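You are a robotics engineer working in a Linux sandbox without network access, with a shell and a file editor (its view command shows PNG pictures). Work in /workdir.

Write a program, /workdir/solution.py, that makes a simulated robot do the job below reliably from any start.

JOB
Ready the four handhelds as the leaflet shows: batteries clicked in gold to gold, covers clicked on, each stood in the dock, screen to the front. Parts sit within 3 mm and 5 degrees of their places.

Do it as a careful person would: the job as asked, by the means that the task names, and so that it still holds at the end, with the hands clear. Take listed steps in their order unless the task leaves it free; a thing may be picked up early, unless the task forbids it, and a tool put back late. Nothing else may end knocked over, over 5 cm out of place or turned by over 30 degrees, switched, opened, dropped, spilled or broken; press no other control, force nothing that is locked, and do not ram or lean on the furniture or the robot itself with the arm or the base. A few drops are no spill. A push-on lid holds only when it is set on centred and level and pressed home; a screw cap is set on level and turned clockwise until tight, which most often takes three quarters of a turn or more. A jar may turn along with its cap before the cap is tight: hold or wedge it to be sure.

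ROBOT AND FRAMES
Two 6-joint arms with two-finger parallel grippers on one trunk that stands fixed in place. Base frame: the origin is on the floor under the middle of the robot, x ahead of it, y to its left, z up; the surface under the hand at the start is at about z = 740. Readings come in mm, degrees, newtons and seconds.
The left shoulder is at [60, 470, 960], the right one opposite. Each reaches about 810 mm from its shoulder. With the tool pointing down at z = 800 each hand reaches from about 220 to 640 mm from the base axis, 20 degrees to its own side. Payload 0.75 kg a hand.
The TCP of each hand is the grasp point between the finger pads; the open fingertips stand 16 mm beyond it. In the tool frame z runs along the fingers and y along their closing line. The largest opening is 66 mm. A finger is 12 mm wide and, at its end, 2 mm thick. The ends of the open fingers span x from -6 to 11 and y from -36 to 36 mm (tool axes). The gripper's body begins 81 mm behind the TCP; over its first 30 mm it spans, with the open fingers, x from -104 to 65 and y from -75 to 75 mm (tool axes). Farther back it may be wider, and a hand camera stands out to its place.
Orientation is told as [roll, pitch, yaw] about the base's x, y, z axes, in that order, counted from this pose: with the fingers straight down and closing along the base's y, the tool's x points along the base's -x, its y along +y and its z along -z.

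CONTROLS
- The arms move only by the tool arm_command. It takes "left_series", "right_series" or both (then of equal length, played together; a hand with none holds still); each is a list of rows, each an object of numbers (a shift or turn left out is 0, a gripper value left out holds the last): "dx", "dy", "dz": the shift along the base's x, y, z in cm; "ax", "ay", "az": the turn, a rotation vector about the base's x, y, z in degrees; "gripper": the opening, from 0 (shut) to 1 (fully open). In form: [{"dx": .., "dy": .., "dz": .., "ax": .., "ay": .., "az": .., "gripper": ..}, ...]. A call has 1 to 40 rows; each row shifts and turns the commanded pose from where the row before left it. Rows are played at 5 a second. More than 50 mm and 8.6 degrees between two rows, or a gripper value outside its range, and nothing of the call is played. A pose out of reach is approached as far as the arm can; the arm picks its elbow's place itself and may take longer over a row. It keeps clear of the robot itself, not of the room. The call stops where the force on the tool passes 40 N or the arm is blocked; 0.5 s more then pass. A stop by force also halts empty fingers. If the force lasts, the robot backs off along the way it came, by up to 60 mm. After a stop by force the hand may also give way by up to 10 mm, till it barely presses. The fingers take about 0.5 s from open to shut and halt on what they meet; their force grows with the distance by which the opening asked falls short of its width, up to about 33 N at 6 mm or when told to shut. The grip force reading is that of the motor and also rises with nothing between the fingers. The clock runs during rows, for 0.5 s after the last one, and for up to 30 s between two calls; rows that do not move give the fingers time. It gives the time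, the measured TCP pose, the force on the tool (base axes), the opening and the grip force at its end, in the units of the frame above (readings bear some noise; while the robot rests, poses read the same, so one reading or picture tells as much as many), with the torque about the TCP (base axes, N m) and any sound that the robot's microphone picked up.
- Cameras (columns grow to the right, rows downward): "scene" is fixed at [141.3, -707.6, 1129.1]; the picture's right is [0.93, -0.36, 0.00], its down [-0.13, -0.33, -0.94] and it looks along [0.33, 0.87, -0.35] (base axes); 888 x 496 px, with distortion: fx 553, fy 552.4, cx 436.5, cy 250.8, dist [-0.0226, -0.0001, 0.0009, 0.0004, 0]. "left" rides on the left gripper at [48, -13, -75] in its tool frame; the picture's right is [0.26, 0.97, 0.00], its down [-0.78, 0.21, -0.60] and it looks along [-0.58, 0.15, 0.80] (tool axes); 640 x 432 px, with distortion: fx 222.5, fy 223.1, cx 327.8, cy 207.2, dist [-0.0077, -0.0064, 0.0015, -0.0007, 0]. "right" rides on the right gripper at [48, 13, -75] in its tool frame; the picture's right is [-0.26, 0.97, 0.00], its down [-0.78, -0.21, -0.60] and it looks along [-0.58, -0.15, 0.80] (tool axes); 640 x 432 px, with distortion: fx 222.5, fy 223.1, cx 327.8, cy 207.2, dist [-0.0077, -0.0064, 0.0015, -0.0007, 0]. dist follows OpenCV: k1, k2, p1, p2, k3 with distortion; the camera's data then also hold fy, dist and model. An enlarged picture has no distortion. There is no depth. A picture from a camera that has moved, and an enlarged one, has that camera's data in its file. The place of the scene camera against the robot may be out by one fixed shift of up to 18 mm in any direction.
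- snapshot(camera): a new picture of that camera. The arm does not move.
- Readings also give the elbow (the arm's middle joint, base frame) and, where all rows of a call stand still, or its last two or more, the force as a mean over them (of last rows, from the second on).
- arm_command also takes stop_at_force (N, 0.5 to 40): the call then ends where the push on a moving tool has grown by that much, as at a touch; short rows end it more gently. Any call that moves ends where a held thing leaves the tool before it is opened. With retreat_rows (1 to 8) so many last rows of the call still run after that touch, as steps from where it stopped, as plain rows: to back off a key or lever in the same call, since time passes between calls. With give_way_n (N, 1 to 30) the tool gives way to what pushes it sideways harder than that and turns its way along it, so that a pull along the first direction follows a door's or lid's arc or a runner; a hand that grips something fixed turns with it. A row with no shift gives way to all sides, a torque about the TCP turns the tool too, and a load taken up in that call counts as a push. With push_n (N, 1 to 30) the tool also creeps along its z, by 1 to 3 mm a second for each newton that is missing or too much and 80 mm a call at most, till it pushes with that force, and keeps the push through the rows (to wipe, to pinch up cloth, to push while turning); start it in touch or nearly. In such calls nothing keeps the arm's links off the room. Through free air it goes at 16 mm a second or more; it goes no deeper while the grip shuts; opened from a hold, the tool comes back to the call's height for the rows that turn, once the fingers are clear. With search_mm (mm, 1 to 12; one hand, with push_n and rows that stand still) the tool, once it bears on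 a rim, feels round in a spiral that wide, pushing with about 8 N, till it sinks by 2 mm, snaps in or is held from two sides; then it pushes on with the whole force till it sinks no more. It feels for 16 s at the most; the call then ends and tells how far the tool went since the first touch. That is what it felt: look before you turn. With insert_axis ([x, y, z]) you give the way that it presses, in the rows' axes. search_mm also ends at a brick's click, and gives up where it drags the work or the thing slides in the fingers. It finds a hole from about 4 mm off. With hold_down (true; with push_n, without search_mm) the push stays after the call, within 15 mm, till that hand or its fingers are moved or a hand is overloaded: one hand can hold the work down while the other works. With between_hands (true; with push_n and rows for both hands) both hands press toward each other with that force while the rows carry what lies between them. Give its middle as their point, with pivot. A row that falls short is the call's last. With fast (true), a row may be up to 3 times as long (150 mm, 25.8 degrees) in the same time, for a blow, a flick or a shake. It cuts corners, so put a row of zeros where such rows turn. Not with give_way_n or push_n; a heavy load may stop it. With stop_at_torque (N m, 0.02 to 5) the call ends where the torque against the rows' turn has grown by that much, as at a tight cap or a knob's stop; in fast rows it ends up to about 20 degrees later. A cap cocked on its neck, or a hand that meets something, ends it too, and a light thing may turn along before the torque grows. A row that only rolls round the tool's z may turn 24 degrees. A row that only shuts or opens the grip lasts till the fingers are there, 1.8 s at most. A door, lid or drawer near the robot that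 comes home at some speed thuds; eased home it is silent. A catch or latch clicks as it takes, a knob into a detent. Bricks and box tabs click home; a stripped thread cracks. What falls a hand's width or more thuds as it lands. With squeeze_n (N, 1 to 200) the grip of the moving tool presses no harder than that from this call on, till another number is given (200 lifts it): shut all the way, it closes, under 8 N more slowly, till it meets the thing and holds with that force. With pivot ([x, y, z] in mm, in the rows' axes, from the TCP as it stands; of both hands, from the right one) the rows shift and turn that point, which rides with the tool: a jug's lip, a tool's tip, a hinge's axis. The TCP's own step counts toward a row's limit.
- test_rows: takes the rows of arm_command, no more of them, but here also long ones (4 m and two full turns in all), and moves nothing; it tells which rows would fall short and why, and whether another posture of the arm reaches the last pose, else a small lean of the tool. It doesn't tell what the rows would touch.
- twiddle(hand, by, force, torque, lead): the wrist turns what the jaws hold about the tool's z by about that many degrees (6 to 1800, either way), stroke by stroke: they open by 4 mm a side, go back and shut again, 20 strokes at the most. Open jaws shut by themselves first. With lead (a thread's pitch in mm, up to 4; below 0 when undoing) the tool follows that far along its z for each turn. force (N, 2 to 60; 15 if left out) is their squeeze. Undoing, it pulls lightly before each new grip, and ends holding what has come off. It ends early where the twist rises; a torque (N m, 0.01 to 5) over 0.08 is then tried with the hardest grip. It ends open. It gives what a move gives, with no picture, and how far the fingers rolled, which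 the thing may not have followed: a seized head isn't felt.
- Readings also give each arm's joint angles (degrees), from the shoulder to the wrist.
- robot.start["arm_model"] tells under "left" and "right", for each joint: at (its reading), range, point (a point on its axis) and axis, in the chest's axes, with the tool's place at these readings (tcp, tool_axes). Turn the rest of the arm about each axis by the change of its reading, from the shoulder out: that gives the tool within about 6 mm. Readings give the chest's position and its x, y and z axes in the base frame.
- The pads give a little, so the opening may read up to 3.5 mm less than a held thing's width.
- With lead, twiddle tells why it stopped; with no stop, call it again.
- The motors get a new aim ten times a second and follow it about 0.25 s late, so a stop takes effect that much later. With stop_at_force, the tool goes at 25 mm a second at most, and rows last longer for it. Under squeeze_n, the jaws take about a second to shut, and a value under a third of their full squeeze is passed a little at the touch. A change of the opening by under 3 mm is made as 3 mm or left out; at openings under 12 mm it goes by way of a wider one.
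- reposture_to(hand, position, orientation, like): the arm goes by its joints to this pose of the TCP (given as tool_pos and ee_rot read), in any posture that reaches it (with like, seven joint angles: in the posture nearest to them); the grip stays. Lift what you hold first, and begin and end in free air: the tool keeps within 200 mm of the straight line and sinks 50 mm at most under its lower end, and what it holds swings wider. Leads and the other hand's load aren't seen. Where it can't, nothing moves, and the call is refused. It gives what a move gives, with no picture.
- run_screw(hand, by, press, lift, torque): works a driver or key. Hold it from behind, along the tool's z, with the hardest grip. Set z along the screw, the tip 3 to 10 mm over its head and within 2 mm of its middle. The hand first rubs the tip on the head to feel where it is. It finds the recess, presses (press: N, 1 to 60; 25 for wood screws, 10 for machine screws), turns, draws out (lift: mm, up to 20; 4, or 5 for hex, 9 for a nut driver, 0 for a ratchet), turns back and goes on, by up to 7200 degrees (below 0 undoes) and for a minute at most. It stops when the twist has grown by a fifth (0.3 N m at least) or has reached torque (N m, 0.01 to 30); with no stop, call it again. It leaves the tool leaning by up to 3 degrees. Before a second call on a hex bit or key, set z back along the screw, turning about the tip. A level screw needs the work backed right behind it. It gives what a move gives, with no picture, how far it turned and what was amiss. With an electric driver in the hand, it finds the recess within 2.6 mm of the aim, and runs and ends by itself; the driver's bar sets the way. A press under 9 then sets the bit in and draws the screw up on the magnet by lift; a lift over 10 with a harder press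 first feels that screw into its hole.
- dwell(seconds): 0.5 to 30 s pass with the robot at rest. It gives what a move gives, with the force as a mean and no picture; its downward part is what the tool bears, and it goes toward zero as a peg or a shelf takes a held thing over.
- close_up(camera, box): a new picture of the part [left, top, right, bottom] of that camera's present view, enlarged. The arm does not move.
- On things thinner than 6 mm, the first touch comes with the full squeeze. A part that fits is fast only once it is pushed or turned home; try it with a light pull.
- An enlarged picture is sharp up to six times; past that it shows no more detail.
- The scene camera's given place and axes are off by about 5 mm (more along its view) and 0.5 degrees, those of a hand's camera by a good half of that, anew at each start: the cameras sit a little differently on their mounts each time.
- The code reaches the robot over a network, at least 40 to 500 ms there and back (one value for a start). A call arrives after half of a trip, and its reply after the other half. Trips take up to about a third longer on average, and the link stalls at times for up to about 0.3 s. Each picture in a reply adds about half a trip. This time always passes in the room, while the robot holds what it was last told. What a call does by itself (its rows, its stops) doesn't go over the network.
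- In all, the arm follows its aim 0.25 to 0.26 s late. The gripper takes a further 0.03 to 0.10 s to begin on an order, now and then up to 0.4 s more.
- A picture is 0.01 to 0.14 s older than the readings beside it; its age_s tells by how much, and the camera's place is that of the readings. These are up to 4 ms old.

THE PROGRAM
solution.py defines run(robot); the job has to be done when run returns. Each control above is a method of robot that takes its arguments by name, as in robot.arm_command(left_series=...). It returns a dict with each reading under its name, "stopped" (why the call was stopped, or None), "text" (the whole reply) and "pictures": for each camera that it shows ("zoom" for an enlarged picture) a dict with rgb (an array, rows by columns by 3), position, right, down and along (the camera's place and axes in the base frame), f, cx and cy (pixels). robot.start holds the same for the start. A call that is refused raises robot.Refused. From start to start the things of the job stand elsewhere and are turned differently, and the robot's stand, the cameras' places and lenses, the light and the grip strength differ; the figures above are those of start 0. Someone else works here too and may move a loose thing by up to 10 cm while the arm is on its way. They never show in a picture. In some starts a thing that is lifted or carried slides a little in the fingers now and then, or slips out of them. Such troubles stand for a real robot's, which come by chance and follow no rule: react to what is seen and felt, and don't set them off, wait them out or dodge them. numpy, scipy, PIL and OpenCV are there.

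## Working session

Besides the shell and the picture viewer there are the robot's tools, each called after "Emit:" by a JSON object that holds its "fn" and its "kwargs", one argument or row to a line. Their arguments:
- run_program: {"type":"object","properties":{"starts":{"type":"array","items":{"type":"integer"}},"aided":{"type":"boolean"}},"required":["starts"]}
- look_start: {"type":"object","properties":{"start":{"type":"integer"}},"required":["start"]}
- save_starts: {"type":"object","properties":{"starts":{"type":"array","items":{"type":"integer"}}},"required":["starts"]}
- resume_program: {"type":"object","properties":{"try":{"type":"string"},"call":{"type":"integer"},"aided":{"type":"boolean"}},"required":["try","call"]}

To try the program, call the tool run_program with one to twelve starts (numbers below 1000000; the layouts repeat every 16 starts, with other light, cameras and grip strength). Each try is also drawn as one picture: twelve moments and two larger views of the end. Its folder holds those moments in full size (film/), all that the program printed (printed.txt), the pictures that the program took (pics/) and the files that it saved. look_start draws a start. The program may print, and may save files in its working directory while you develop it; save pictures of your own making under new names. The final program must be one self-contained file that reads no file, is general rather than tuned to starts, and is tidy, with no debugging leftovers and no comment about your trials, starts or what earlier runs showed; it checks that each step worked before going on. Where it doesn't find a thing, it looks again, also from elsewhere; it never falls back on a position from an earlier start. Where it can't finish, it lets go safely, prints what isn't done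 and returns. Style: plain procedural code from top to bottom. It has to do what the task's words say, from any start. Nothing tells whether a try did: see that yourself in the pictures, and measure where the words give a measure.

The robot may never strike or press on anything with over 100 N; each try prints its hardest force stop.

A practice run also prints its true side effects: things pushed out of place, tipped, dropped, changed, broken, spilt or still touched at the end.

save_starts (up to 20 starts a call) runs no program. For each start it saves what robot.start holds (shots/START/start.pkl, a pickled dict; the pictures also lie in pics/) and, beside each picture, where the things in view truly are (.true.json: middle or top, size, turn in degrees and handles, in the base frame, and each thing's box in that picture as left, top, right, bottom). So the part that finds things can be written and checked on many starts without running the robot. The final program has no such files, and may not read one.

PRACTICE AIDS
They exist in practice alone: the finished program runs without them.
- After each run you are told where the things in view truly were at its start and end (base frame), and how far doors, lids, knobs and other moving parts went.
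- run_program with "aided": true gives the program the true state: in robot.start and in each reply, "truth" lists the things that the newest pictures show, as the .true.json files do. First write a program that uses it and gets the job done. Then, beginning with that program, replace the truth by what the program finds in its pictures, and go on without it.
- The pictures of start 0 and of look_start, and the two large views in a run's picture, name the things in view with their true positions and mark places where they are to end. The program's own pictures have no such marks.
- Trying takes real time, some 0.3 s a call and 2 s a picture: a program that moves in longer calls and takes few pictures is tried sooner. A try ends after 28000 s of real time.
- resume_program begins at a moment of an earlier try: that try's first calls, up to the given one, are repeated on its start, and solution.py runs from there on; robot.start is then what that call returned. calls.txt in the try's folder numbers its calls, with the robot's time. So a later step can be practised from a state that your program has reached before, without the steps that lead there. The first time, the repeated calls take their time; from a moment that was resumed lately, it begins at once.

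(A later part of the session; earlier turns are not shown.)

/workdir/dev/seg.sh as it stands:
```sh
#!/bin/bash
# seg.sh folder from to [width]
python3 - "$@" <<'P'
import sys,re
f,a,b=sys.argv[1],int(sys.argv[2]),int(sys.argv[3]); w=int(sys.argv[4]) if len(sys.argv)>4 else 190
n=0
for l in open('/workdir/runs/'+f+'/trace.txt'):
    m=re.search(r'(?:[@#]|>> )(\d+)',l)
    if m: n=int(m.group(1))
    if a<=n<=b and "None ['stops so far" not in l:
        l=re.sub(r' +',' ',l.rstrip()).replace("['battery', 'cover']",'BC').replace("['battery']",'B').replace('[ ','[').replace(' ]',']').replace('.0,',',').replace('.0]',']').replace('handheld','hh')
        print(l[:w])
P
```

Emit:
{"fn": "run_program", "kwargs": {
  "starts": [0,8,9,10,12,13],
  "aided": true
}}

```text
start 0: the program ran to its end; ended at 2292 s after 1364 calls; force stops 2, the hardest at 54 N; side effects: none; picture: runs/032_start0/film.png
truly, at the start (base frame, mm): charging dock middle [588.0, 170.0, 771.0], turned 107.0 degrees; handheld middle [389.0, 276.0, 750.0], turned -90.0 degrees; handheld middle [365.0, 189.0, 750.0], turned -98.0 degrees; handheld middle [373.0, 78.0, 750.0], turned -81.0 degrees; handheld middle [351.0, -26.0, 750.0], turned -80.0 degrees; battery middle [681.0, 438.0, 747.0], turned -147.0 degrees; battery cover middle [340.0, -123.0, 746.0], turned 48.0 degrees; battery middle [568.0, 600.0, 747.0], turned 7.0 degrees; battery cover middle [356.0, -265.0, 746.0], turned -53.0 degrees; battery middle [402.0, 398.0, 747.0], turned -84.0 degrees; battery cover middle [504.0, -151.0, 746.0], turned -159.0 degrees; battery middle [356.0, 622.0, 747.0], turned 168.0 degrees; battery cover middle [598.0, -190.0, 746.0], turned -91.0 degrees
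truly, at the end (base frame, mm): charging dock middle [588.0, 169.0, 771.0], turned 108.0 degrees; handheld middle [391.0, 277.0, 750.0], turned -90.0 degrees; handheld middle [560.0, 206.0, 838.0], turned -72.0 degrees; handheld middle [313.0, 58.0, 763.0], turned -77.0 degrees; handheld middle [349.0, -29.0, 750.0], turned -81.0 degrees; battery middle [307.0, 57.0, 751.0], turned -77.0 degrees; battery cover middle [397.0, 277.0, 766.0], turned -90.0 degrees; battery middle [355.0, -29.0, 762.0], turned -81.0 degrees; battery cover middle [544.0, 201.0, 840.0], turned 108.0 degrees; battery middle [548.0, 202.0, 841.0], turned -72.0 degrees; battery cover middle [355.0, -29.0, 766.0], turned 99.0 degrees; battery middle [397.0, 277.0, 762.0], turned -90.0 degrees; battery cover middle [307.0, 57.0, 746.0], turned 103.0 degrees
docked 1 calls 1364 mishaps ['585:the dock is not where it was.', '650:the handheld is not where it was.', '714:the dock is not where it was.', '808:the handheld is not where it was.', '916:the dock is not where it was.', '1000:the dock is not where it was.', '1003:the left hand was stopped: stopped in row 15 (left hand): the force on the tool passed its limit at 54 N (the readings are from after the stop); the commanded pose is now the measured one.', '1006:the left hand was stopped: stopped in row 10 (left hand): the force on the tool passed its limit at 46 N (the readings are from after the stop); the commanded pose is now the measured one.', '1075:the left hand did not get hold of the handheld.', '1112:the handheld is not where it was.', '1148:the handheld is not where it was.', '1184:the handheld is not where it was.', '1220:the handheld is not where it was.', '1262:the handheld is not where it was.', '1312:the left hand did not get hold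 of the handheld.', '1362:the left hand did not get hold of the handheld.']

start 8: the program ran to its end; ended at 995 s after 813 calls; force stops 0; side effects: none; picture: runs/032_start8/film.png
truly, at the start (base frame, mm): charging dock middle [475.0, -6.0, 771.0], turned -95.0 degrees; handheld middle [299.0, 232.0, 750.0], turned -97.0 degrees; handheld middle [272.0, 91.0, 750.0], turned -70.0 degrees; handheld middle [312.0, -35.0, 750.0], turned -88.0 degrees; handheld middle [264.0, -143.0, 750.0], turned -87.0 degrees; battery middle [316.0, 324.0, 747.0], turned -142.0 degrees; battery cover middle [242.0, -241.0, 746.0], turned -91.0 degrees; battery middle [205.0, 376.0, 747.0], turned 37.0 degrees; battery cover middle [265.0, -356.0, 746.0], turned -100.0 degrees; battery middle [516.0, 252.0, 747.0], turned -174.0 degrees; battery cover middle [416.0, -252.0, 746.0], turned -101.0 degrees; battery middle [409.0, 533.0, 747.0], turned 56.0 degrees; battery cover middle [391.0, -364.0, 746.0], turned -114.0 degrees; leaflet middle [704.0, 92.0, 873.0], turned -84.0 degrees
truly, at the end (base frame, mm): charging dock middle [475.0, -6.0, 771.0], turned -95.0 degrees; handheld middle [478.0, -138.0, 838.0], turned 85.0 degrees; handheld middle [486.0, -51.0, 838.0], turned 85.0 degrees; handheld middle [501.0, 124.0, 838.0], turned 85.0 degrees; handheld middle [494.0, 37.0, 838.0], turned 85.0 degrees; battery middle [491.0, -140.0, 841.0], turned 85.0 degrees; battery middle [507.0, 36.0, 841.0], turned 85.0 degrees; battery middle [515.0, 123.0, 841.0], turned 85.0 degrees; battery cover middle [495.0, -140.0, 840.0], turned -95.0 degrees; battery middle [499.0, -52.0, 841.0], turned 85.0 degrees
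docked 4 calls 813 mishaps []

start 9: the program ran to its end; ended at 1456 s after 822 calls; force stops 0; side effects: none; picture: runs/032_start9/film.png
truly, at the start (base frame, mm): charging dock middle [513.0, -15.0, 771.0], turned -83.0 degrees; handheld middle [318.0, 117.0, 750.0], turned -101.0 degrees; handheld middle [343.0, 23.0, 750.0], turned -88.0 degrees; handheld middle [307.0, -63.0, 750.0], turned -99.0 degrees; handheld middle [303.0, -180.0, 750.0], turned -101.0 degrees; battery middle [255.0, 221.0, 747.0], turned 172.0 degrees; battery cover middle [302.0, -280.0, 746.0], turned 83.0 degrees; battery middle [369.0, 221.0, 747.0], turned 167.0 degrees; battery cover middle [282.0, -401.0, 746.0], turned -56.0 degrees; battery middle [514.0, 273.0, 747.0], turned -63.0 degrees; battery cover middle [556.0, -276.0, 746.0], turned -164.0 degrees; battery middle [380.0, 355.0, 747.0], turned 99.0 degrees; battery cover middle [510.0, -433.0, 746.0], turned -85.0 degrees
truly, at the end (base frame, mm): charging dock middle [513.0, -15.0, 771.0], turned -83.0 degrees; handheld middle [534.0, -56.0, 838.0], turned 97.0 degrees; handheld middle [545.0, -143.0, 838.0], turned 97.0 degrees; handheld middle [511.0, 119.0, 838.0], turned 97.0 degrees; handheld middle [522.0, 31.0, 838.0], turned 97.0 degrees; battery middle [547.0, -54.0, 841.0], turned 97.0 degrees; battery cover middle [528.0, 121.0, 840.0], turned -83.0 degrees; battery middle [524.0, 120.0, 841.0], turned 97.0 degrees; battery middle [535.0, 33.0, 841.0], turned 97.0 degrees; battery cover middle [562.0, -141.0, 840.0], turned 97.0 degrees
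docked 4 calls 822 mishaps ['52:the left hand was stopped: stopped in row 9 (left hand): the held thing left the tool; the commanded pose is now the measured one.', '293:the cover is not where it was.']

start 10: the program ran to its end; ended at 1112 s after 884 calls; force stops 0; side effects: none; picture: runs/032_start10/film.png
truly, at the start (base frame, mm): charging dock middle [517.0, -97.0, 771.0], turned -84.0 degrees; handheld middle [308.0, 69.0, 750.0], turned -88.0 degrees; handheld middle [350.0, -38.0, 750.0], turned -81.0 degrees; handheld middle [351.0, -133.0, 750.0], turned -88.0 degrees; handheld middle [298.0, -214.0, 750.0], turned -85.0 degrees; battery middle [384.0, 371.0, 747.0], turned 3.0 degrees; battery cover middle [289.0, -296.0, 746.0], turned -102.0 degrees; battery middle [617.0, 251.0, 747.0], turned -15.0 degrees; battery cover middle [322.0, -388.0, 746.0], turned -107.0 degrees; battery middle [433.0, 176.0, 747.0], turned -137.0 degrees; battery cover middle [570.0, -354.0, 746.0], turned -79.0 degrees; battery middle [271.0, 200.0, 747.0], turned 156.0 degrees; battery cover middle [471.0, -484.0, 746.0], turned -105.0 degrees; leaflet middle [756.0, -180.0, 873.0], turned -94.0 degrees
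truly, at the end (base frame, mm): charging dock middle [517.0, -97.0, 771.0], turned -84.0 degrees; handheld middle [527.0, -52.0, 838.0], turned 96.0 degrees; handheld middle [518.0, 37.0, 838.0], turned 96.0 degrees; handheld middle [545.0, -227.0, 838.0], turned 96.0 degrees; handheld middle [536.0, -140.0, 838.0], turned 96.0 degrees; battery middle [549.0, -138.0, 841.0], turned 96.0 degrees; battery cover middle [553.0, -138.0, 840.0], turned 96.0 degrees; battery cover middle [536.0, 38.0, 840.0], turned -84.0 degrees; battery middle [541.0, -51.0, 841.0], turned 96.0 degrees; battery cover middle [545.0, -50.0, 840.0], turned 96.0 degrees; battery middle [532.0, 38.0, 841.0], turned 96.0 degrees; battery cover middle [562.0, -226.0, 840.0], turned -84.0 degrees
docked 4 calls 884 mishaps ['44:the battery is not where it was.']

start 12: the program ran to its end; ended at 2116 s after 1235 calls; force stops 0; side effects: hh unit0 on the floor; hh cover0 on the floor; hh unit1 on the floor; hh cell1 on the floor; hh cover1 on the floor; hh cell3 on the floor; picture: runs/032_start12/film.png
truly, at the start (base frame, mm): charging dock middle [643.0, 102.0, 771.0], turned -102.0 degrees; handheld middle [432.0, 270.0, 750.0], turned -80.0 degrees; handheld middle [450.0, 170.0, 750.0], turned -80.0 degrees; handheld middle [428.0, 69.0, 750.0], turned -90.0 degrees; handheld middle [411.0, -49.0, 750.0], turned -114.0 degrees; battery middle [460.0, 608.0, 747.0], turned 71.0 degrees; battery cover middle [419.0, -161.0, 746.0], turned -94.0 degrees; battery middle [360.0, 589.0, 747.0], turned 50.0 degrees; battery cover middle [428.0, -270.0, 746.0], turned -110.0 degrees; battery middle [675.0, 344.0, 747.0], turned -107.0 degrees; battery cover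 middle [643.0, -180.0, 746.0], turned 38.0 degrees; battery middle [558.0, 417.0, 747.0], turned 23.0 degrees; battery cover middle [622.0, -276.0, 746.0], turned -66.0 degrees
truly, at the end (base frame, mm): charging dock middle [643.0, 102.0, 771.0], turned -102.0 degrees; handheld middle [369.0, 98.0, 10.0], turned -33.0 degrees; handheld middle [579.0, -141.0, 10.0], turned 77.0 degrees; handheld middle [426.0, 74.0, 750.0], turned -92.0 degrees; handheld middle [685.0, 228.0, 838.0], turned 78.0 degrees; battery middle [432.0, 74.0, 762.0], turned -92.0 degrees; battery cover middle [372.0, 103.0, 26.0], turned 146.0 degrees; battery middle [372.0, 103.0, 22.0], turned -34.0 degrees; battery cover middle [573.0, -140.0, 26.0], turned 77.0 degrees; battery middle [698.0, 226.0, 841.0], turned 78.0 degrees; battery cover middle [432.0, 74.0, 766.0], turned -92.0 degrees; battery middle [573.0, -140.0, 22.0], turned 77.0 degrees; battery cover middle [703.0, 225.0, 840.0], turned 78.0 degrees
docked 1 calls 1235 mishaps ['640:the handheld is not where it was.', '708:the handheld is not where it was.', '744:the handheld is not where it was.', '781:the handheld is not where it was.', '833:the left hand did not get hold of the handheld.', '870:the handheld is not where it was.', '906:the handheld is not where it was.', '942:the handheld is not where it was.', '978:the handheld is not where it was.', '1014:the handheld is not where it was.', '1050:the handheld is not where it was.', '1086:the handheld is not where it was.', '1123:the handheld is not where it was.', '1160:the handheld is not where it was.', '1197:the handheld is not where it was.', '1233:the handheld is not where it was.']

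start 13: the program ran to its end; ended at 1069 s after 869 calls; force stops 0; side effects: none; picture: runs/032_start13/film.png
truly, at the start (base frame, mm): charging dock middle [593.0, -52.0, 771.0], turned -94.0 degrees; handheld middle [377.0, 164.0, 750.0], turned -93.0 degrees; handheld middle [392.0, 33.0, 750.0], turned 91.0 degrees; handheld middle [396.0, -72.0, 750.0], turned -89.0 degrees; handheld middle [375.0, -183.0, 750.0], turned -73.0 degrees; battery middle [406.0, 411.0, 747.0], turned -113.0 degrees; battery cover middle [329.0, -302.0, 746.0], turned -15.0 degrees; battery middle [323.0, 402.0, 747.0], turned -155.0 degrees; battery cover middle [382.0, -438.0, 746.0], turned -83.0 degrees; battery middle [386.0, 246.0, 747.0], turned 170.0 degrees; battery cover middle [524.0, -287.0, 746.0], turned -85.0 degrees; battery middle [618.0, 336.0, 747.0], turned -3.0 degrees; battery cover middle [595.0, -394.0, 746.0], turned -112.0 degrees
truly, at the end (base frame, mm): charging dock middle [593.0, -52.0, 771.0], turned -94.0 degrees; handheld middle [599.0, -185.0, 838.0], turned 86.0 degrees; handheld middle [605.0, -96.0, 838.0], turned 86.0 degrees; handheld middle [397.0, -72.0, 750.0], turned -89.0 degrees; handheld middle [618.0, 79.0, 838.0], turned 86.0 degrees; battery middle [612.0, -186.0, 841.0], turned 86.0 degrees; battery cover middle [616.0, -187.0, 840.0], turned -94.0 degrees; battery middle [631.0, 78.0, 841.0], turned 86.0 degrees; battery cover middle [403.0, -72.0, 766.0], turned 91.0 degrees; battery middle [403.0, -72.0, 762.0], turned -89.0 degrees; battery cover middle [635.0, 78.0, 840.0], turned 86.0 degrees; battery cover middle [623.0, -98.0, 840.0], turned -94.0 degrees
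docked 3 calls 869 mishaps ['595:the dock is not where it was.']
```

```bash
cd /workdir && dev/seg.sh 032_start13 575 660 180
```

```text
 approach @579 36 True [-0.6 1.1 -2.4 -0.3 0.2 -0.1] F [-2.1 -2.4 1.3]
 see #580 hh BC 307/0.90 moved [1.1 0.2 -0.1] [-0. 0.1 -0.1] at [327. -1.2 907.4] [72.8 -0.5 -180.] true [331, 0, 907] yaw 180.0 tilt 74
 approach @586 0 True [0.2 -1.5 1.5 0.3 -0.1 0.1] F [-1.7 -1.7 -3.5]
 see #592 hh BC 282/0.88 moved [-0.3 0.5 -0.1] [-0. 0.8 -0.] at [326.8 -0.2 907.6] [73. -0.3 -179.4] true [330, 1, 908] yaw 180.0 tilt 74
dock @592 t=664 right
 see #595 hh BC 256/0.80 moved [0.7 0.1 0.9] [-0. 0.2 -0.1] at [606.3 -151. 910.2] [99.4 -0. 85.9] true [608, -151, 909] yaw 85.0 tilt 100
 see #595 dock [] 75/0.42 85/0.49 moved [-21.2 1.2 0.6] [0.2 0.2 -0.1] at [587.8 -101.2 750.8] [0.9 0.1 -94.2]
Looking the table over again: the dock is not where it was.
withdraw @595 t=676
set_down @596 t=678 right
 approach @603 2 True [0.2 -1.6 0.1 -0.3 0.1 0.] F [-1.2 -0.7 -0.2]
 press @606 6 [0.9 -1.6 -0.] F [0.8 -0.4 11.1] False
survey @609 t=695
found in 29s [0, 0, 0, 0]
 dock [] None False [594.1 -53.7 749.] [0. 0. -93.7] true [593, -52, 771] yaw -94.0 tilt 0
 hh BC None False [373.8 -182.4 750.] [0. 0. -73.2] true [376, -182, 750] yaw -73.0 tilt 0
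 hh BC None False [395.9 -72.8 750.] [0. 0. -88.8] true [397, -72, 750] yaw -89.0 tilt 0
 hh BC None False [391. 34.5 750.] [0. 0. 91.3] true [393, 34, 750] yaw 91.0 tilt 0
 hh BC None False [373.9 -303. 762.5] [180. 0. 88.] true [374, -300, 763] yaw 88.0 tilt 180
drag @641 t=745 right dock[594.1 -53.7 749.] [3.3 -46.7 23.3] [180. -20. 120.]
 see #644 dock [] 260/0.74 moved [-1.4 -3. 0.5] [0.6 -0. -0.4] at [591.2 -52.1 749.5] [0.6 -0. -94.1] true [593, -52, 771] yaw -94.0 tilt 0
 approach @652 2 True [-0.2 0.5 -0.7 0.1 -0. 0.] F [3.2 3.8 2.5]
 press @656 12 [0.3 0.9 1.1] F [-4.3 -2.6 13.9] False
```

```bash
cd /workdir && dev/seg.sh 032_start12 560 712 170 | grep -v "^ approach" | cut -c1-170
```

```text
 see #562 hh BC 286/0.84 moved [0.4 0.8 -3.2] [-1.8 0.3 0.3] at [326.9 3.6 917.5] [87.4 -0.1 1.1] true [319, 6, 918] yaw 2.0 tilt 89
 see #568 hh BC 288/0.84 moved [-0.3 -0.6 -0.6] [-0. 0.1 0.] at [327.2 4. 916.8] [87.4 -0.1 1.] true [319, 5, 918] yaw 1.0 tilt 89
 see #580 hh BC 279/0.88 moved [-0.1 -0.5 -0.2] [-0.1 -0.1 -0.] at [325.5 3.5 914.1] [87.8 -0.4 0.6] true [318, 5, 916] yaw 1.0 tilt 89
dock @580 t=761 left
 see #583 hh BC 251/0.79 moved [-0.4 -1.4 -0.1] [-0.1 -0. 0.1] at [704. 215.5 908.5] [100.2 -0.2 76.6] true [692, 220, 909] yaw 77.0 tilt 102
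 see #583 dock [] 153/0.78 moved [-2.1 2. 0.3] [1.4 -0.3 0.1] at [656.4 97.9 749.3] [1.4 -0.3 -102.4] true [643, 102, 771] yaw -102.0 tilt 0
 see #590 hh BC 239/0.76 moved [-0.4 -1.3 -0.9] [0.6 -0.1 -0.] at [701.6 223.2 883.2] [98.8 0.4 77.3] true [689, 227, 884] yaw 78.0 tilt 100
 see #590 dock [] 141/0.87 moved [-0.3 -0.3 -0.1] [0. -0.1 0.] at [656.2 98.3 749.2] [1.4 -0.4 -102.4] true [643, 102, 771] yaw -102.0 tilt 0
 press @602 6 [-0.4 -0.2 0.5] F [1.9 0. 6.5] False
 see #603 hh BC 218/0.88 moved [-0.1 -1.1 -1.4] [1.5 -0.2 -0.1] at [692.3 226.1 837.9] [98.3 0.1 77.3] true [680, 230, 839] yaw 78.0 tilt 99
 see #603 dock [] 123/0.88 moved [-0.3 -0.6 -1.6] [0. 0.3 0.1] at [655.7 98.7 747.6] [1.4 -0.1 -102.3] true [643, 102, 771] yaw -102.0 tilt 0
 stands True [0.1 0.6 -0.2] [0.2 -0.4 0.1]
 see #607 dock [] 139/0.87 moved [0.5 -0.2 0.6] [0.2 -0.1 -0.1] at [655.4 98.3 748.2] [1.7 -0.2 -102.4] true [643, 102, 771] yaw -102.0 tilt 0
 see #607 hh BC 234/0.85 moved [-0.4 0.9 1.6] [-0.1 0.3 0.2] at [698. 224.4 837.] [103.5 -0.2 77.9] true [685, 228, 838] yaw 78.0 tilt 105
 stands True [0. 0.5 2.] [0.1 0.5 0.3]
move_hh @607 t=796 left [0. -3. 11.] [180. 0. 90.] hh[443.2 270.4 748.8] [295. 0. 750.] [0. 0. 69.]
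pick @607 t=796 left hh[443.2 270.4 748.8] [0. -3. 11.] [180. 0. 90.]
 see #610 hh BC 303/1.00 moved [-0.2 -0.1 0.4] [0.1 -0. -0.1] at [443.1 270.6 749.2] [0.5 -0.2 -81.] true [431, 272, 750] yaw -80.0 tilt 0
 see #616 hh BC 246/0.96 moved [-0.1 -0.6 -0.5] [0. 0.2 -0.1] at [442.6 270.5 748.6] [0.5 0. -81.1] true [431, 272, 750] yaw -80.0 tilt 0
 see #623 hh BC 234/0.97 moved [-1.4 -0.1 -0.2] [-0. -0. 0.1] at [437.8 274.4 774.5] [-0.6 0.9 -81.] true [427, 276, 776] yaw -80.0 tilt 1
set_down @623 t=830 left
 press @633 6 [-0.6 1.4 -1.7] F [-4.5 8.6 6.5] False
 >> 635 None ['heard: thud, thud']
move_hh @636 t=850 right [0. -3. 11.] [180. 0. 90.] [0. 45. -11.] [-0. 0. 90.] hh[294.3 1.9 750.]
pick @636 t=850 right hh[294.3 1.9 750.] [0. -3. 11.] [180. 0. 90.]
 see #640 hh BC 23/0.08 48/0.23 moved [0.3 36. 19.7] [-0.3 0.5 20.1] at [294.3 1.9 750.] [0. 0. 68.9] true [285, 2, 750] yaw 70.0 tilt 0
Looking the table over again: the hh is not where it was.
withdraw @640 t=859
survey @641 t=863
found in 59s [0, 0, 0, 0]
 dock [] None False [655. 97. 749.] [0. 0. -102.2] true [643, 102, 771] yaw -102.0 tilt 0
 hh BC None False [464.3 166.4 750.] [0. 0. -81.] true [452, 168, 750] yaw -80.0 tilt 0
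 hh BC None False [436.1 66.9 750.] [0. 0. -91.9] true [426, 69, 750] yaw -91.0 tilt 0
 hh BC 0 False [696.1 224.6 839.1] [104.6 1. 74.9] true [685, 228, 838] yaw 78.0 tilt 105
 hh BC None True [410.1 69.5 793.] [12.9 2.3 87.7]
move_hh @672 t=911 left [0. 3. 11.] [-180. 0. -90.] hh[464.3 166.4 750.] [295. 0. 750.] [0. 0. -171.]
pick @672 t=911 left hh[464.3 166.4 750.] [0. 3. 11.] [-180. 0. -90.]
 see #676 hh BC 292/0.99 moved [-0.8 -0.3 -0.8] [-0.1 -0. -0.2] at [463.9 167.2 749.2] [-0.1 -0. -81.3] true [452, 168, 750] yaw -80.0 tilt 0
 see #682 hh BC 252/0.97 moved [-0.3 -0.1 -0.5] [-0. -0.2 -0.] at [463.7 167.5 748.7] [-0.2 -0.2 -81.3] true [452, 168, 750] yaw -80.0 tilt 0
 see #689 hh BC 238/0.98 moved [-1.9 -0.2 0.3] [0.2 -0.1 -0.] at [459.1 172.7 771.5] [-1.1 1.2 -81.5] true [448, 174, 773] yaw -81.0 tilt 2
set_down @689 t=962 left
 press @701 6 [1.4 -3.5 -1.6] F [-1.7 -0.7 10.] False
 >> 703 None ['heard: thud']
move_hh @704 t=981 right [0. 3. 11.] [-180. 0. -90.] [0. 45. -11.] [-0. 0. 90.] hh[296.4 -3.9 750.]
pick @704 t=981 right hh[296.4 -3.9 750.] [0. 3. 11.] [-180. 0. -90.]
 see #708 hh BC 48/0.18 61/0.26 moved [6.4 -31.2 7.8] [-0.2 -0.3 -9.6] at [296.4 -3.9 750.] [0. 0. -171.1] true [287, -3, 750] yaw -170.0 tilt 0
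Looking the table over again: the hh is not where it was.
withdraw @708 t=991
survey @709 t=997
found in 32s [0, 0, 0, 0]
 dock [] None False [655.6 97.1 749.] [0. 0. -102.9] true [643, 102, 771] yaw -102.0 tilt 0
 hh BC None False [435.9 66.9 750.] [0. 0. -91.7] true [426, 69, 750] yaw -91.0 tilt 0
 hh BC 0 False [697.4 224.7 839.2] [104.6 1.1 74.4] true [685, 228, 838] yaw 78.0 tilt 105
 hh BC None True [409.1 69.5 793.3] [12.9 2.2 87.6]
 hh BC None True [414.6 85.2 777.4] [-9. -6.8 -97.3] true [426, 69, 750] yaw -91.0 tilt 0
```

View /workdir/runs/032_start12/film.png

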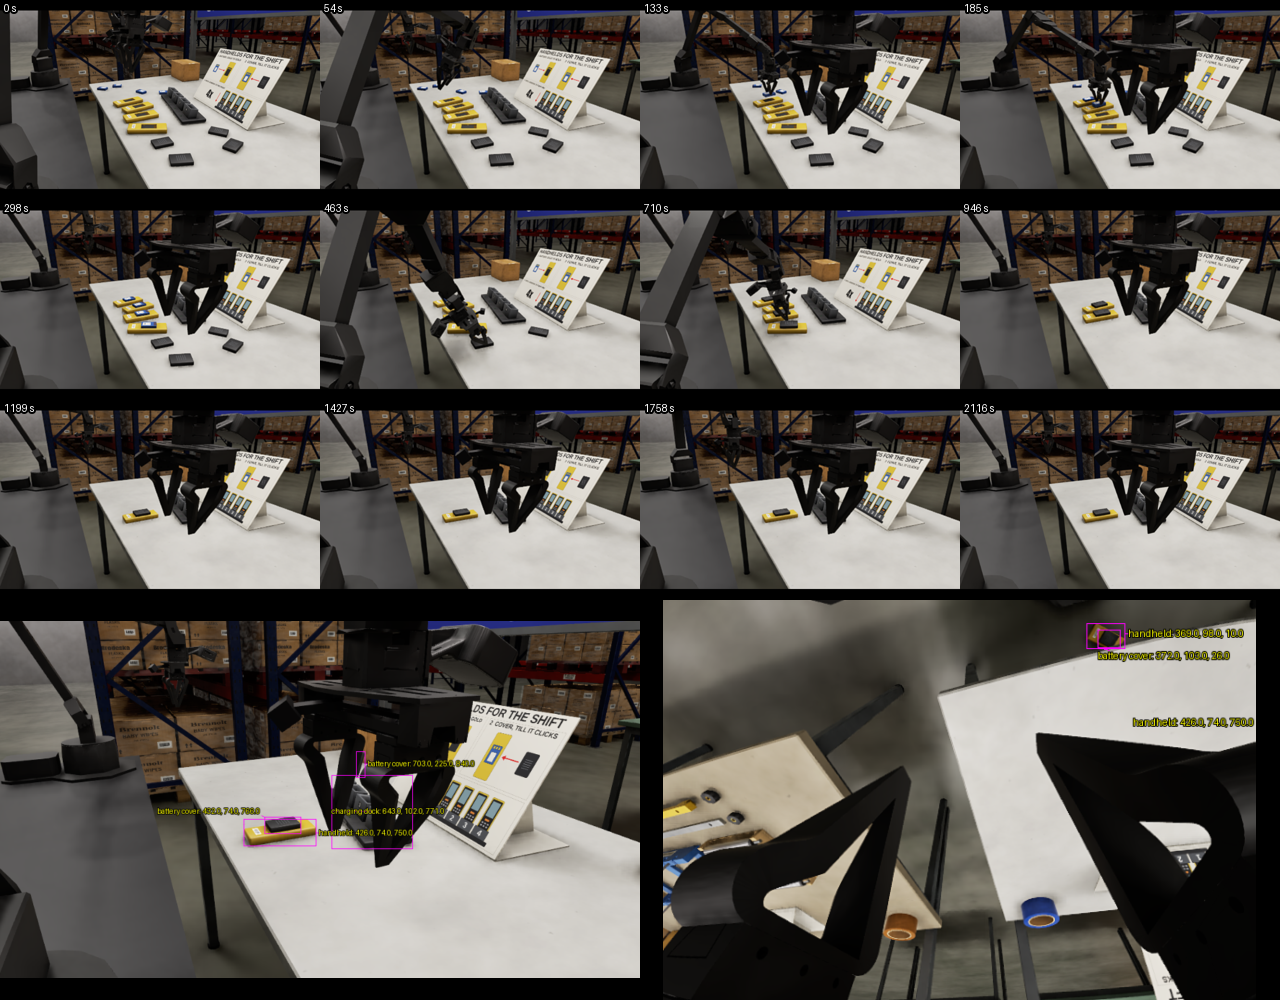

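```bash
cd /workdir && dev/seg.sh 032_start13 641 700 180 | head -24; grep -E "^(drag|move_handheld|found|survey)" runs/032_start13/trace.txt | cut -c1-120 | tail -12; echo; grep -E "^drag" -A8 runs/032_start12/trace.txt runs/032_start8/trace.txt runs/032_start10/trace.txt | sed -E 's/ +/ /g; s/runs.032_//; s/.trace.txt//' | cut -c1-170
```

```text
drag @641 t=745 right dock[594.1 -53.7 749.] [3.3 -46.7 23.3] [180. -20. 120.]
 see #644 dock [] 260/0.74 moved [-1.4 -3. 0.5] [0.6 -0. -0.4] at [591.2 -52.1 749.5] [0.6 -0. -94.1] true [593, -52, 771] yaw -94.0 tilt 0
 approach @652 2 True [-0.2 0.5 -0.7 0.1 -0. 0.] F [3.2 3.8 2.5]
 press @656 12 [0.3 0.9 1.1] F [-4.3 -2.6 13.9] False
 see #664 dock [] 206/0.63 moved [25.6 21. 0.6] [0.5 -0.2 -0.2] at [591.4 -46.2 749.6] [0.5 -0.2 -94.3] true [593, -52, 771] yaw -94.0 tilt 0
move_hh @664 t=799 right [0. 45. -11.] [-0. 0. 90.] hh[373.9 -303. 762.5]
pick @664 t=799 right hh[373.9 -303. 762.5] [0. 45. -11.] [-0. 0. 90.]
 see #667 hh BC 279/0.82 moved [1.1 -2.1 -0.4] [-0.1 0.3 0.3] at [371.8 -301.7 763.] [179.9 -0.3 87.7] true [374, -300, 763] yaw 88.0 tilt 180
 approach @672 22 True [-2.1 -1.1 -1.4 -0.3 0.5 -0.2] F [-3.4 -1.1 2.1]
 see #673 hh BC 249/0.73 moved [0.1 0.6 0.4] [0.1 0.2 -0.] at [372.5 -301.7 762.6] [180. -0.5 87.8] true [374, -300, 763] yaw 88.0 tilt 180
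 approach @678 0 True [0.8 0.8 0.9 0.1 -0.3 -0.1] F [1.2 0.2 3.3]
 see #681 hh BC 217/0.67 moved [0.4 -0.5 -0.2] [0.2 1.4 -1.2] at [366.8 -303.3 791.9] [-178.9 -1.5 89.] true [369, -302, 791] yaw 89.0 tilt 179
dock @681 t=815 right
 see #683 hh BC 258/0.81 moved [1.2 0.6 1.] [-0.6 -0.9 0.1] at [603.9 -183.8 910.] [99.5 0.4 84.6] true [605, -184, 909] yaw 84.0 tilt 101
 see #683 dock [] 127/0.80 moved [5.6 2.4 1.3] [0.5 0.4 0.1] at [593.3 -52. 751.] [1.1 0.2 -94.2] true [593, -52, 771] yaw -94.0 tilt 0
 approach @689 46 True [-0.4 -0.2 -0.6 -0.1 0. 0.1] F [0.2 1.8 1.4]
 see #690 hh BC 251/0.79 moved [0.7 0.2 0.3] [0.1 -0. 0.] at [602. -184.8 884.9] [98.6 -0.2 85.9] true [603, -184, 884] yaw 85.0 tilt 100
 see #690 dock [] 124/0.78 moved [0.1 -0.6 -0.2] [-0. 0. -0.] at [592.8 -52.1 750.7] [1. 0.2 -94.2] true [593, -52, 771] yaw -94.0 tilt 0
 approach @698 2 True [0.6 -0.8 0.7 -0.3 -0.2 -0.1] F [-0.4 -2.3 0.3]
survey @0 t=0
found in 29s [0, 0, 0, 0]
drag @529 t=577 right dock[592.6 -51.7 749. ] [  3.3 -46.7  23.3] [180. -20. 120.] 
move_handheld @551 t=609 left [ 0.  3. 11.] [-180.    0.  -90.] [  0.  45. -11.] [-0.  0. 90.] handheld[376.5 165.  750.
survey @609 t=695
found in 29s [0, 0, 0, 0]
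drag @641 t=745 right dock[594.1 -53.7 749. ] [  3.3 -46.7  23.3] [180. -20. 120.] 
move_handheld @664 t=799 right [  0.  45. -11.] [-0.  0. 90.]  handheld[ 373.9 -303.   762.5] 
move_handheld @707 t=839 right [ 0.  3. 11.] [-180.    0.  -90.] [  0.   47.  -12.3] [ -0. -10.  90.] handheld[ 373.8 -1
move_handheld @772 t=919 left [ 0.   5.2 11.1] [-180.  -12.  -90.] [  0.   47.  -12.3] [ -0. -10.  90.] handheld[391.   
survey @837 t=1004
found in 12s [0, 0, 0, 0]

start12:drag @429 t=553 right cover[ 651. -187. 746.2] [-7.7 4.4 19.2] [180. -36. -30.] 
start12- see #433 cover [] 21/0.14 110/0.99 moved [ 21.1 -56.8 1.2] [-0.7 0. 3.5] at [ 702.2 -219.5 747.5] [-0.7 0. 40.7] true [696.0, -211.0, 746.0] yaw 41.0 tilt 0
start12- approach @442 2 True [ 0.1 1.5 -1.4 0.1 -0.5 0.4] F [3. 2.4 0.8]
start12- press @444 7 [0.5 0.6 0.4] F [-7.7 -3.8 7.8] False
start12- see #456 cover [] 156/1.00 moved [ 5.8 -6.1 0.7] [-0.1 0.2 1.4] at [ 590.7 -220.4 747. ] [-0.1 0.2 42.1] true [585.0, -213.0, 746.0] yaw 43.0 tilt 0
start12-move_part @456 t=596 right [ 0. 8.1 11.6] [-180. -30. -90.] cover[ 590.7 -220.4 747. ] handheld[436.8 63.5 751. ] [ 0. 6. 25.2] [ 0. 0. -90.]
start12-pick @456 t=596 right cover[ 590.7 -220.4 747. ] [ 0. 8.1 11.6] [-180. -30. -90.]
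start12- see #459 cover [] 150/1.00 moved [0.6 0.6 0.2] [ 0.1 -0. 0. ] at [ 590.7 -219.5 747.1] [-0.1 0.1 42.1] true [585.0, -213.0, 746.0] yaw 43.0 tilt 0
start12- approach @465 22 True [ 1.4 -0.3 -0.2 0.1 -0.3 0.1] F [2.5 1.7 1. ]
--
start8:drag @157 t=207 left battery[207.1 375.2 747. ] [ 5.7 -3.3 21.3] [180. -20. 150.] 
start8- see #160 battery [] 111/0.96 moved [-0.1 1.5 0.3] [-0.4 0.3 0.4] at [206. 376.3 747.3] [-0.4 0.3 37. ] true [205.0, 376.0, 747.0] yaw 37.0 tilt 0
start8- approach @167 2 True [-0.7 -0.3 0.1 -0.1 0.1 -0.1] F [-0.1 0.7 2.4]
start8- press @168 7 [-0.5 0. 1.5] F [0.5 0.5 9.9] False
start8- see #175 battery [] 110/0.95 moved [-0.2 0.6 0.6] [-0.2 0. 0.1] at [255.5 376.7 747.6] [-0.2 0. 37.1] true [254.0, 377.0, 747.0] yaw 37.0 tilt 0
start8-move_part @175 t=228 left [ 0. -4.9 16.1] [180. -10. 90.] battery[255.5 376.7 747.6] handheld[315.1 -35.3 750.9] [ 0. 6. 26.] [ 0. 0. -90.]
start8-pick @175 t=228 left battery[255.5 376.7 747.6] [ 0. -4.9 16.1] [180. -10. 90.]
start8- see #178 battery [] 109/0.94 moved [ 0.4 0.9 -0.3] [ 0.1 -0.1 -0.1] at [255.3 377.6 747.3] [-0.1 -0.1 37. ] true [254.0, 377.0, 747.0] yaw 37.0 tilt 0
start8- approach @183 22 True [-0. 1. -0.3 0.2 0.1 -0.1] F [0.9 0.7 2. ]
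--
start10:drag @259 t=357 left battery[617.2 250. 747. ] [-5.7 3.3 21.3] [180. -20. -30.] 
start10- see #263 battery [] 116/0.95 moved [-2.5 0.3 -0.1] [-0.1 0.2 0.5] at [614.9 251. 746.9] [ -0.1 0.2 -15.5] true [617.0, 251.0, 747.0] yaw -15.0 tilt 0
start10- approach @271 2 True [ 0.6 0.1 0.8 -0.1 -0.1 -0.1] F [-0.1 -0.5 3. ]
start10- press @275 7 [ 2.5 -0.5 0.4] F [-7.3 3. 11.6] False
start10- see #284 battery [] 116/0.95 moved [-5.1 1.1 -0.4] [-0.3 1. -0.4] at [540.9 293.4 746.6] [ -0.3 1. -15.9] true [543.0, 293.0, 747.0] yaw -15.0 tilt 0
start10-move_part @284 t=388 left [ 0. 3. 16.] [-180. 0. -90.] battery[540.9 293.4 746.6] handheld[302.4 71.2 750. ] [ 0. 6. 26.] [ 0. 0. -90.]
start10-pick @284 t=388 left battery[540.9 293.4 746.6] [ 0. 3. 16.] [-180. 0. -90.]
start10- see #287 battery [] 112/0.92 moved [ 0.6 -1. -0.1] [ 0.3 -0.2 0. ] at [541.2 292.3 746.6] [ -0.1 0.8 -15.9] true [543.0, 293.0, 747.0] yaw -15.0 tilt 0
start10- approach @293 22 True [ 0.5 0.6 0.1 -0. -0.2 0.1] F [2.2 0.3 2.1]
```

```bash
cd /workdir && dev/seg.sh 032_start0 560 812 170 | grep -v "^ approach" | grep -v "^ \(hh\|dock\|battery\|cover\)" | cut -c1-165
```

```text
 press @561 6 [-0.1 0.2 2.7] F [-10.8 7.1 5.8] False
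 see #562 hh BC 137/0.66 moved [1.6 -0.1 -2.2] [2.3 0. -0.4] at [569.4 208.8 840.1] [103.1 0.5 -72.1] true [564, 208, 839] yaw -72.0 tilt 100
 see #562 dock [] 84/0.50 104/0.62 moved [-0. 0.2 0.2] [-0.3 0.2 -0.1] at [591.9 170.6 747.8] [-1.3 0.4 107.6] true [588, 170, 771] yaw 107.0 tilt 0
 stands True [1.4 2.5 -3.5] [2.3 0.2 -0.9]
 see #566 dock [] 80/0.62 moved [0.6 1.5 0.3] [1. -0.3 -0.1] at [590.3 170.7 748.1] [-0.3 0.1 107.5] true [588, 170, 771] yaw 107.0 tilt 0
 see #566 hh BC 160/0.72 moved [1.2 3. -0.6] [-0.9 -0.5 -0.4] at [562.4 206.8 839.] [105.4 0.1 -72.7] true [560, 207, 838] yaw -73.0 tilt 105
 stands True [1.3 2.4 -0.2] [0.1 -0.3 -0.1]
move_hh @566 t=751 left [0. 47. 12.3] [180. 10. 90.] hh[373.6 74.3 750.2]
pick @566 t=751 left hh[373.6 74.3 750.2] [0. 47. 12.3] [180. 10. 90.]
 see #569 hh BC 291/0.93 moved [-0.8 -0.3 0.] [0.2 0.1 -0.] at [373.3 75. 750.3] [0.3 -0.2 -82.] true [371, 75, 750] yaw -82.0 tilt 0
 see #575 hh BC 245/0.91 moved [-0.2 -0.1 -0.2] [0. 0.1 -0.] at [373.2 75.2 750.] [0.3 -0. -82.1] true [371, 75, 750] yaw -82.0 tilt 0
 see #583 hh BC 216/0.87 moved [1.6 -0.6 0.1] [-0.5 0.1 -1.] at [368.8 78.2 771.2] [-1.2 1.6 -83.3] true [367, 79, 771] yaw -83.0 tilt 2
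dock @583 t=772 left
 see #585 hh BC 182/0.73 moved [2.3 -0.6 -0.1] [-0.3 -0.7 0.1] at [524.5 285.7 898.2] [98.4 0.9 -72.9] true [522, 286, 898] yaw -73.0 tilt 98
 see #585 dock [] 88/0.48 88/0.46 moved [-0.1 3.2 -0.3] [-1.5 0.3 -0.2] at [590.3 170.7 748.1] [-0.3 0.1 107.5] true [588, 170, 771] yaw 107.0 tilt 0
Looking the table over again: the dock is not where it was.
withdraw @585 t=778
set_down @586 t=780 left
 press @597 6 [0.4 -1.1 -1.3] F [1. -0.8 8.8] False
survey @600 t=799
found in 20s [0, 0, 0, 0]
move_hh @631 t=854 left [0. 47. 12.3] [180. 10. 90.] hh[376.8 72.9 750.]
pick @631 t=854 left hh[376.8 72.9 750.] [0. 47. 12.3] [180. 10. 90.]
 see #635 hh BC 287/0.91 moved [0.1 -0.8 0.4] [0.3 -0.1 -0.1] at [376. 72.7 750.4] [0.3 -0.1 -82.3] true [374, 73, 750] yaw -82.0 tilt 0
 see #641 hh BC 247/0.92 moved [-0. -0.1 -0.4] [-0. 0.1 -0.] at [375.9 72.7 750.1] [0.3 -0. -82.3] true [374, 73, 750] yaw -82.0 tilt 0
 see #648 hh BC 208/0.83 moved [0.7 -0.4 0.6] [-0.6 0.1 -0.2] at [371.7 77.2 772.6] [-1.2 1.5 -82.8] true [370, 77, 772] yaw -83.0 tilt 2
dock @648 t=900 left
 see #650 hh BC 164/0.64 156/0.62 moved [2.8 0.7 -0.1] [-0.3 -0.7 0.1] at [526.9 286.8 899.8] [98.3 0.7 -72.5] true [526, 285, 900] yaw -73.0 tilt 98
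Looking the table over again: the hh is not where it was.
withdraw @650 t=906
set_down @651 t=908 left
 press @661 6 [-0.8 0.5 -0.2] F [-3.3 3.2 7.7] False
survey @664 t=926
found in 20s [0, 0, 0, 0]
move_hh @695 t=982 left [0. 47. 12.3] [180. 10. 90.] hh[376.1 72.2 750.]
pick @695 t=982 left hh[376.1 72.2 750.] [0. 47. 12.3] [180. 10. 90.]
 see #699 hh BC 291/0.93 moved [0.3 -0.9 0.4] [0.3 -0.2 -0.2] at [375.3 71.8 750.4] [0.3 -0.2 -82.6] true [373, 72, 750] yaw -82.0 tilt 0
 see #705 hh BC 250/0.93 moved [-0.3 -0.3 -0.2] [-0. 0.1 -0.] at [375. 72. 750.3] [0.3 -0. -82.6] true [373, 72, 750] yaw -82.0 tilt 0
 see #712 hh BC 214/0.86 moved [1.6 -0.5 0.7] [-0.7 0.3 -1.] at [371.3 74.7 773.] [-1.1 1.4 -83.8] true [370, 75, 772] yaw -84.0 tilt 2
dock @712 t=1028 left
 see #714 hh BC 180/0.72 moved [2.3 -0.2 -0.2] [-0.2 -0.5 -0.1] at [527.1 284.4 899.4] [98. 0.7 -73.2] true [525, 285, 899] yaw -73.0 tilt 98
 see #714 dock [] 91/0.44 85/0.42 moved [1.2 0.7 -2.7] [-0.3 -0.3 0.6] at [592.9 170.1 749.] [0. 0. 107.1] true [588, 170, 771] yaw 107.0 tilt 0
Looking the table over again: the dock is not where it was.
withdraw @714 t=1034
set_down @715 t=1036 left
 press @725 6 [-1.8 2.3 -0.4] F [-7.5 7.9 6.1] False
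survey @728 t=1054
found in 19s [0, 0, 0, 0]
move_hh @759 t=1109 left [0. 47. 12.3] [180. 10. 90.] hh[375.3 72.5 750.]
pick @759 t=1109 left hh[375.3 72.5 750.] [0. 47. 12.3] [180. 10. 90.]
 see #763 hh BC 292/0.93 moved [0.3 -1. 0.3] [0.3 -0.2 -0.1] at [374.4 72.1 750.3] [0.3 -0.2 -82.7] true [372, 72, 750] yaw -82.0 tilt 0
 see #769 hh BC 246/0.91 moved [-0.2 -0.1 0.] [-0. 0.1 -0.] at [374.2 72.2 750.4] [0.3 -0. -82.7] true [372, 72, 750] yaw -82.0 tilt 0
 see #776 hh BC 212/0.84 moved [0.4 -0.6 0.5] [-0.6 0.2 -0.6] at [369.1 75.8 773.6] [-1.5 1.5 -83.7] true [368, 76, 773] yaw -83.0 tilt 2
dock @776 t=1154 left
 see #778 hh BC 162/0.66 moved [2.4 0.3 -0.3] [-0.2 -0.6 -0.1] at [525.1 284.1 900.3] [97.9 0.8 -72.9] true [523, 284, 899] yaw -73.0 tilt 98
 see #778 dock [] 107/0.51 moved [0.4 -1. -1.8] [-0.5 0.1 0.3] at [592.6 171.4 747.2] [-0.5 0.1 107.7] true [588, 170, 771] yaw 107.0 tilt 0
 see #784 hh BC 182/0.72 moved [1.8 -1.2 -0.3] [-0.1 -0. 0.] at [533.2 289.1 881.5] [100.2 -0.5 -72.4] true [531, 289, 882] yaw -72.0 tilt 100
 see #784 dock [] 100/0.60 moved [-0.2 1. 0.9] [0. 0. 0.] at [591.7 170.9 748.1] [-0.5 0.1 107.8] true [588, 170, 771] yaw 107.0 tilt 0
 press @791 6 [-0.8 0.2 5.4] F [-11.8 10.2 14.7] False
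 see #792 hh BC 147/0.70 moved [1.7 -0.1 0.] [0.4 0.3 -0.1] at [539.9 291.9 842.7] [100.4 0.2 -71.8] true [537, 292, 843] yaw -72.0 tilt 100
 see #792 dock [] 75/0.53 moved [0.2 0.3 -1.5] [0.3 -0.2 -0.1] at [591.4 171. 746.7] [-0.2 -0.1 107.7] true [588, 170, 771] yaw 107.0 tilt 0
 stands False [1. 6.2 0.] [0.7 0.5 -0.2]
 see #794 hh BC 183/0.73 moved [1.5 -0.5 -0.1] [0.2 -0.1 -0.1] at [528.5 287.6 893.7] [99.7 0.3 -71.6] true [526, 288, 894] yaw -72.0 tilt 100
 see #794 dock [] 91/0.55 moved [-0.1 -0.5 1.2] [-0.2 0.3 0.1] at [591.9 171. 747.9] [-0.4 0.2 107.8] true [588, 170, 771] yaw 107.0 tilt 0
 see #799 hh BC 185/0.74 moved [1.3 0.2 -0.1] [0.3 0. -0.] at [530.5 289.5 882.] [100. 0.2 -72.6] true [528, 289, 882] yaw -73.0 tilt 100
 see #799 dock [] 93/0.52 moved [0. 0.1 0.2] [-0. -0. -0.1] at [591.8 171. 748.1] [-0.4 0.2 107.7] true [588, 170, 771] yaw 107.0 tilt 0
 press @807 6 [-0. 0.6 3.] F [-8. 7.6 8.6] False
 see #808 hh BC 127/0.62 124/0.59 moved [1.5 1.2 0.8] [0.2 0.3 -0.] at [540.5 294.2 840.3] [100. -0. -72.3] true [538, 292, 841] yaw -72.0 tilt 100
Looking the table over again: the hh is not where it was.
withdraw @808 t=1189
set_down @810 t=1192 left
```

```bash
cd /workdir && python3 dev/v1.py 032_start0 585 650 714 808
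```

```text
(no output)
```

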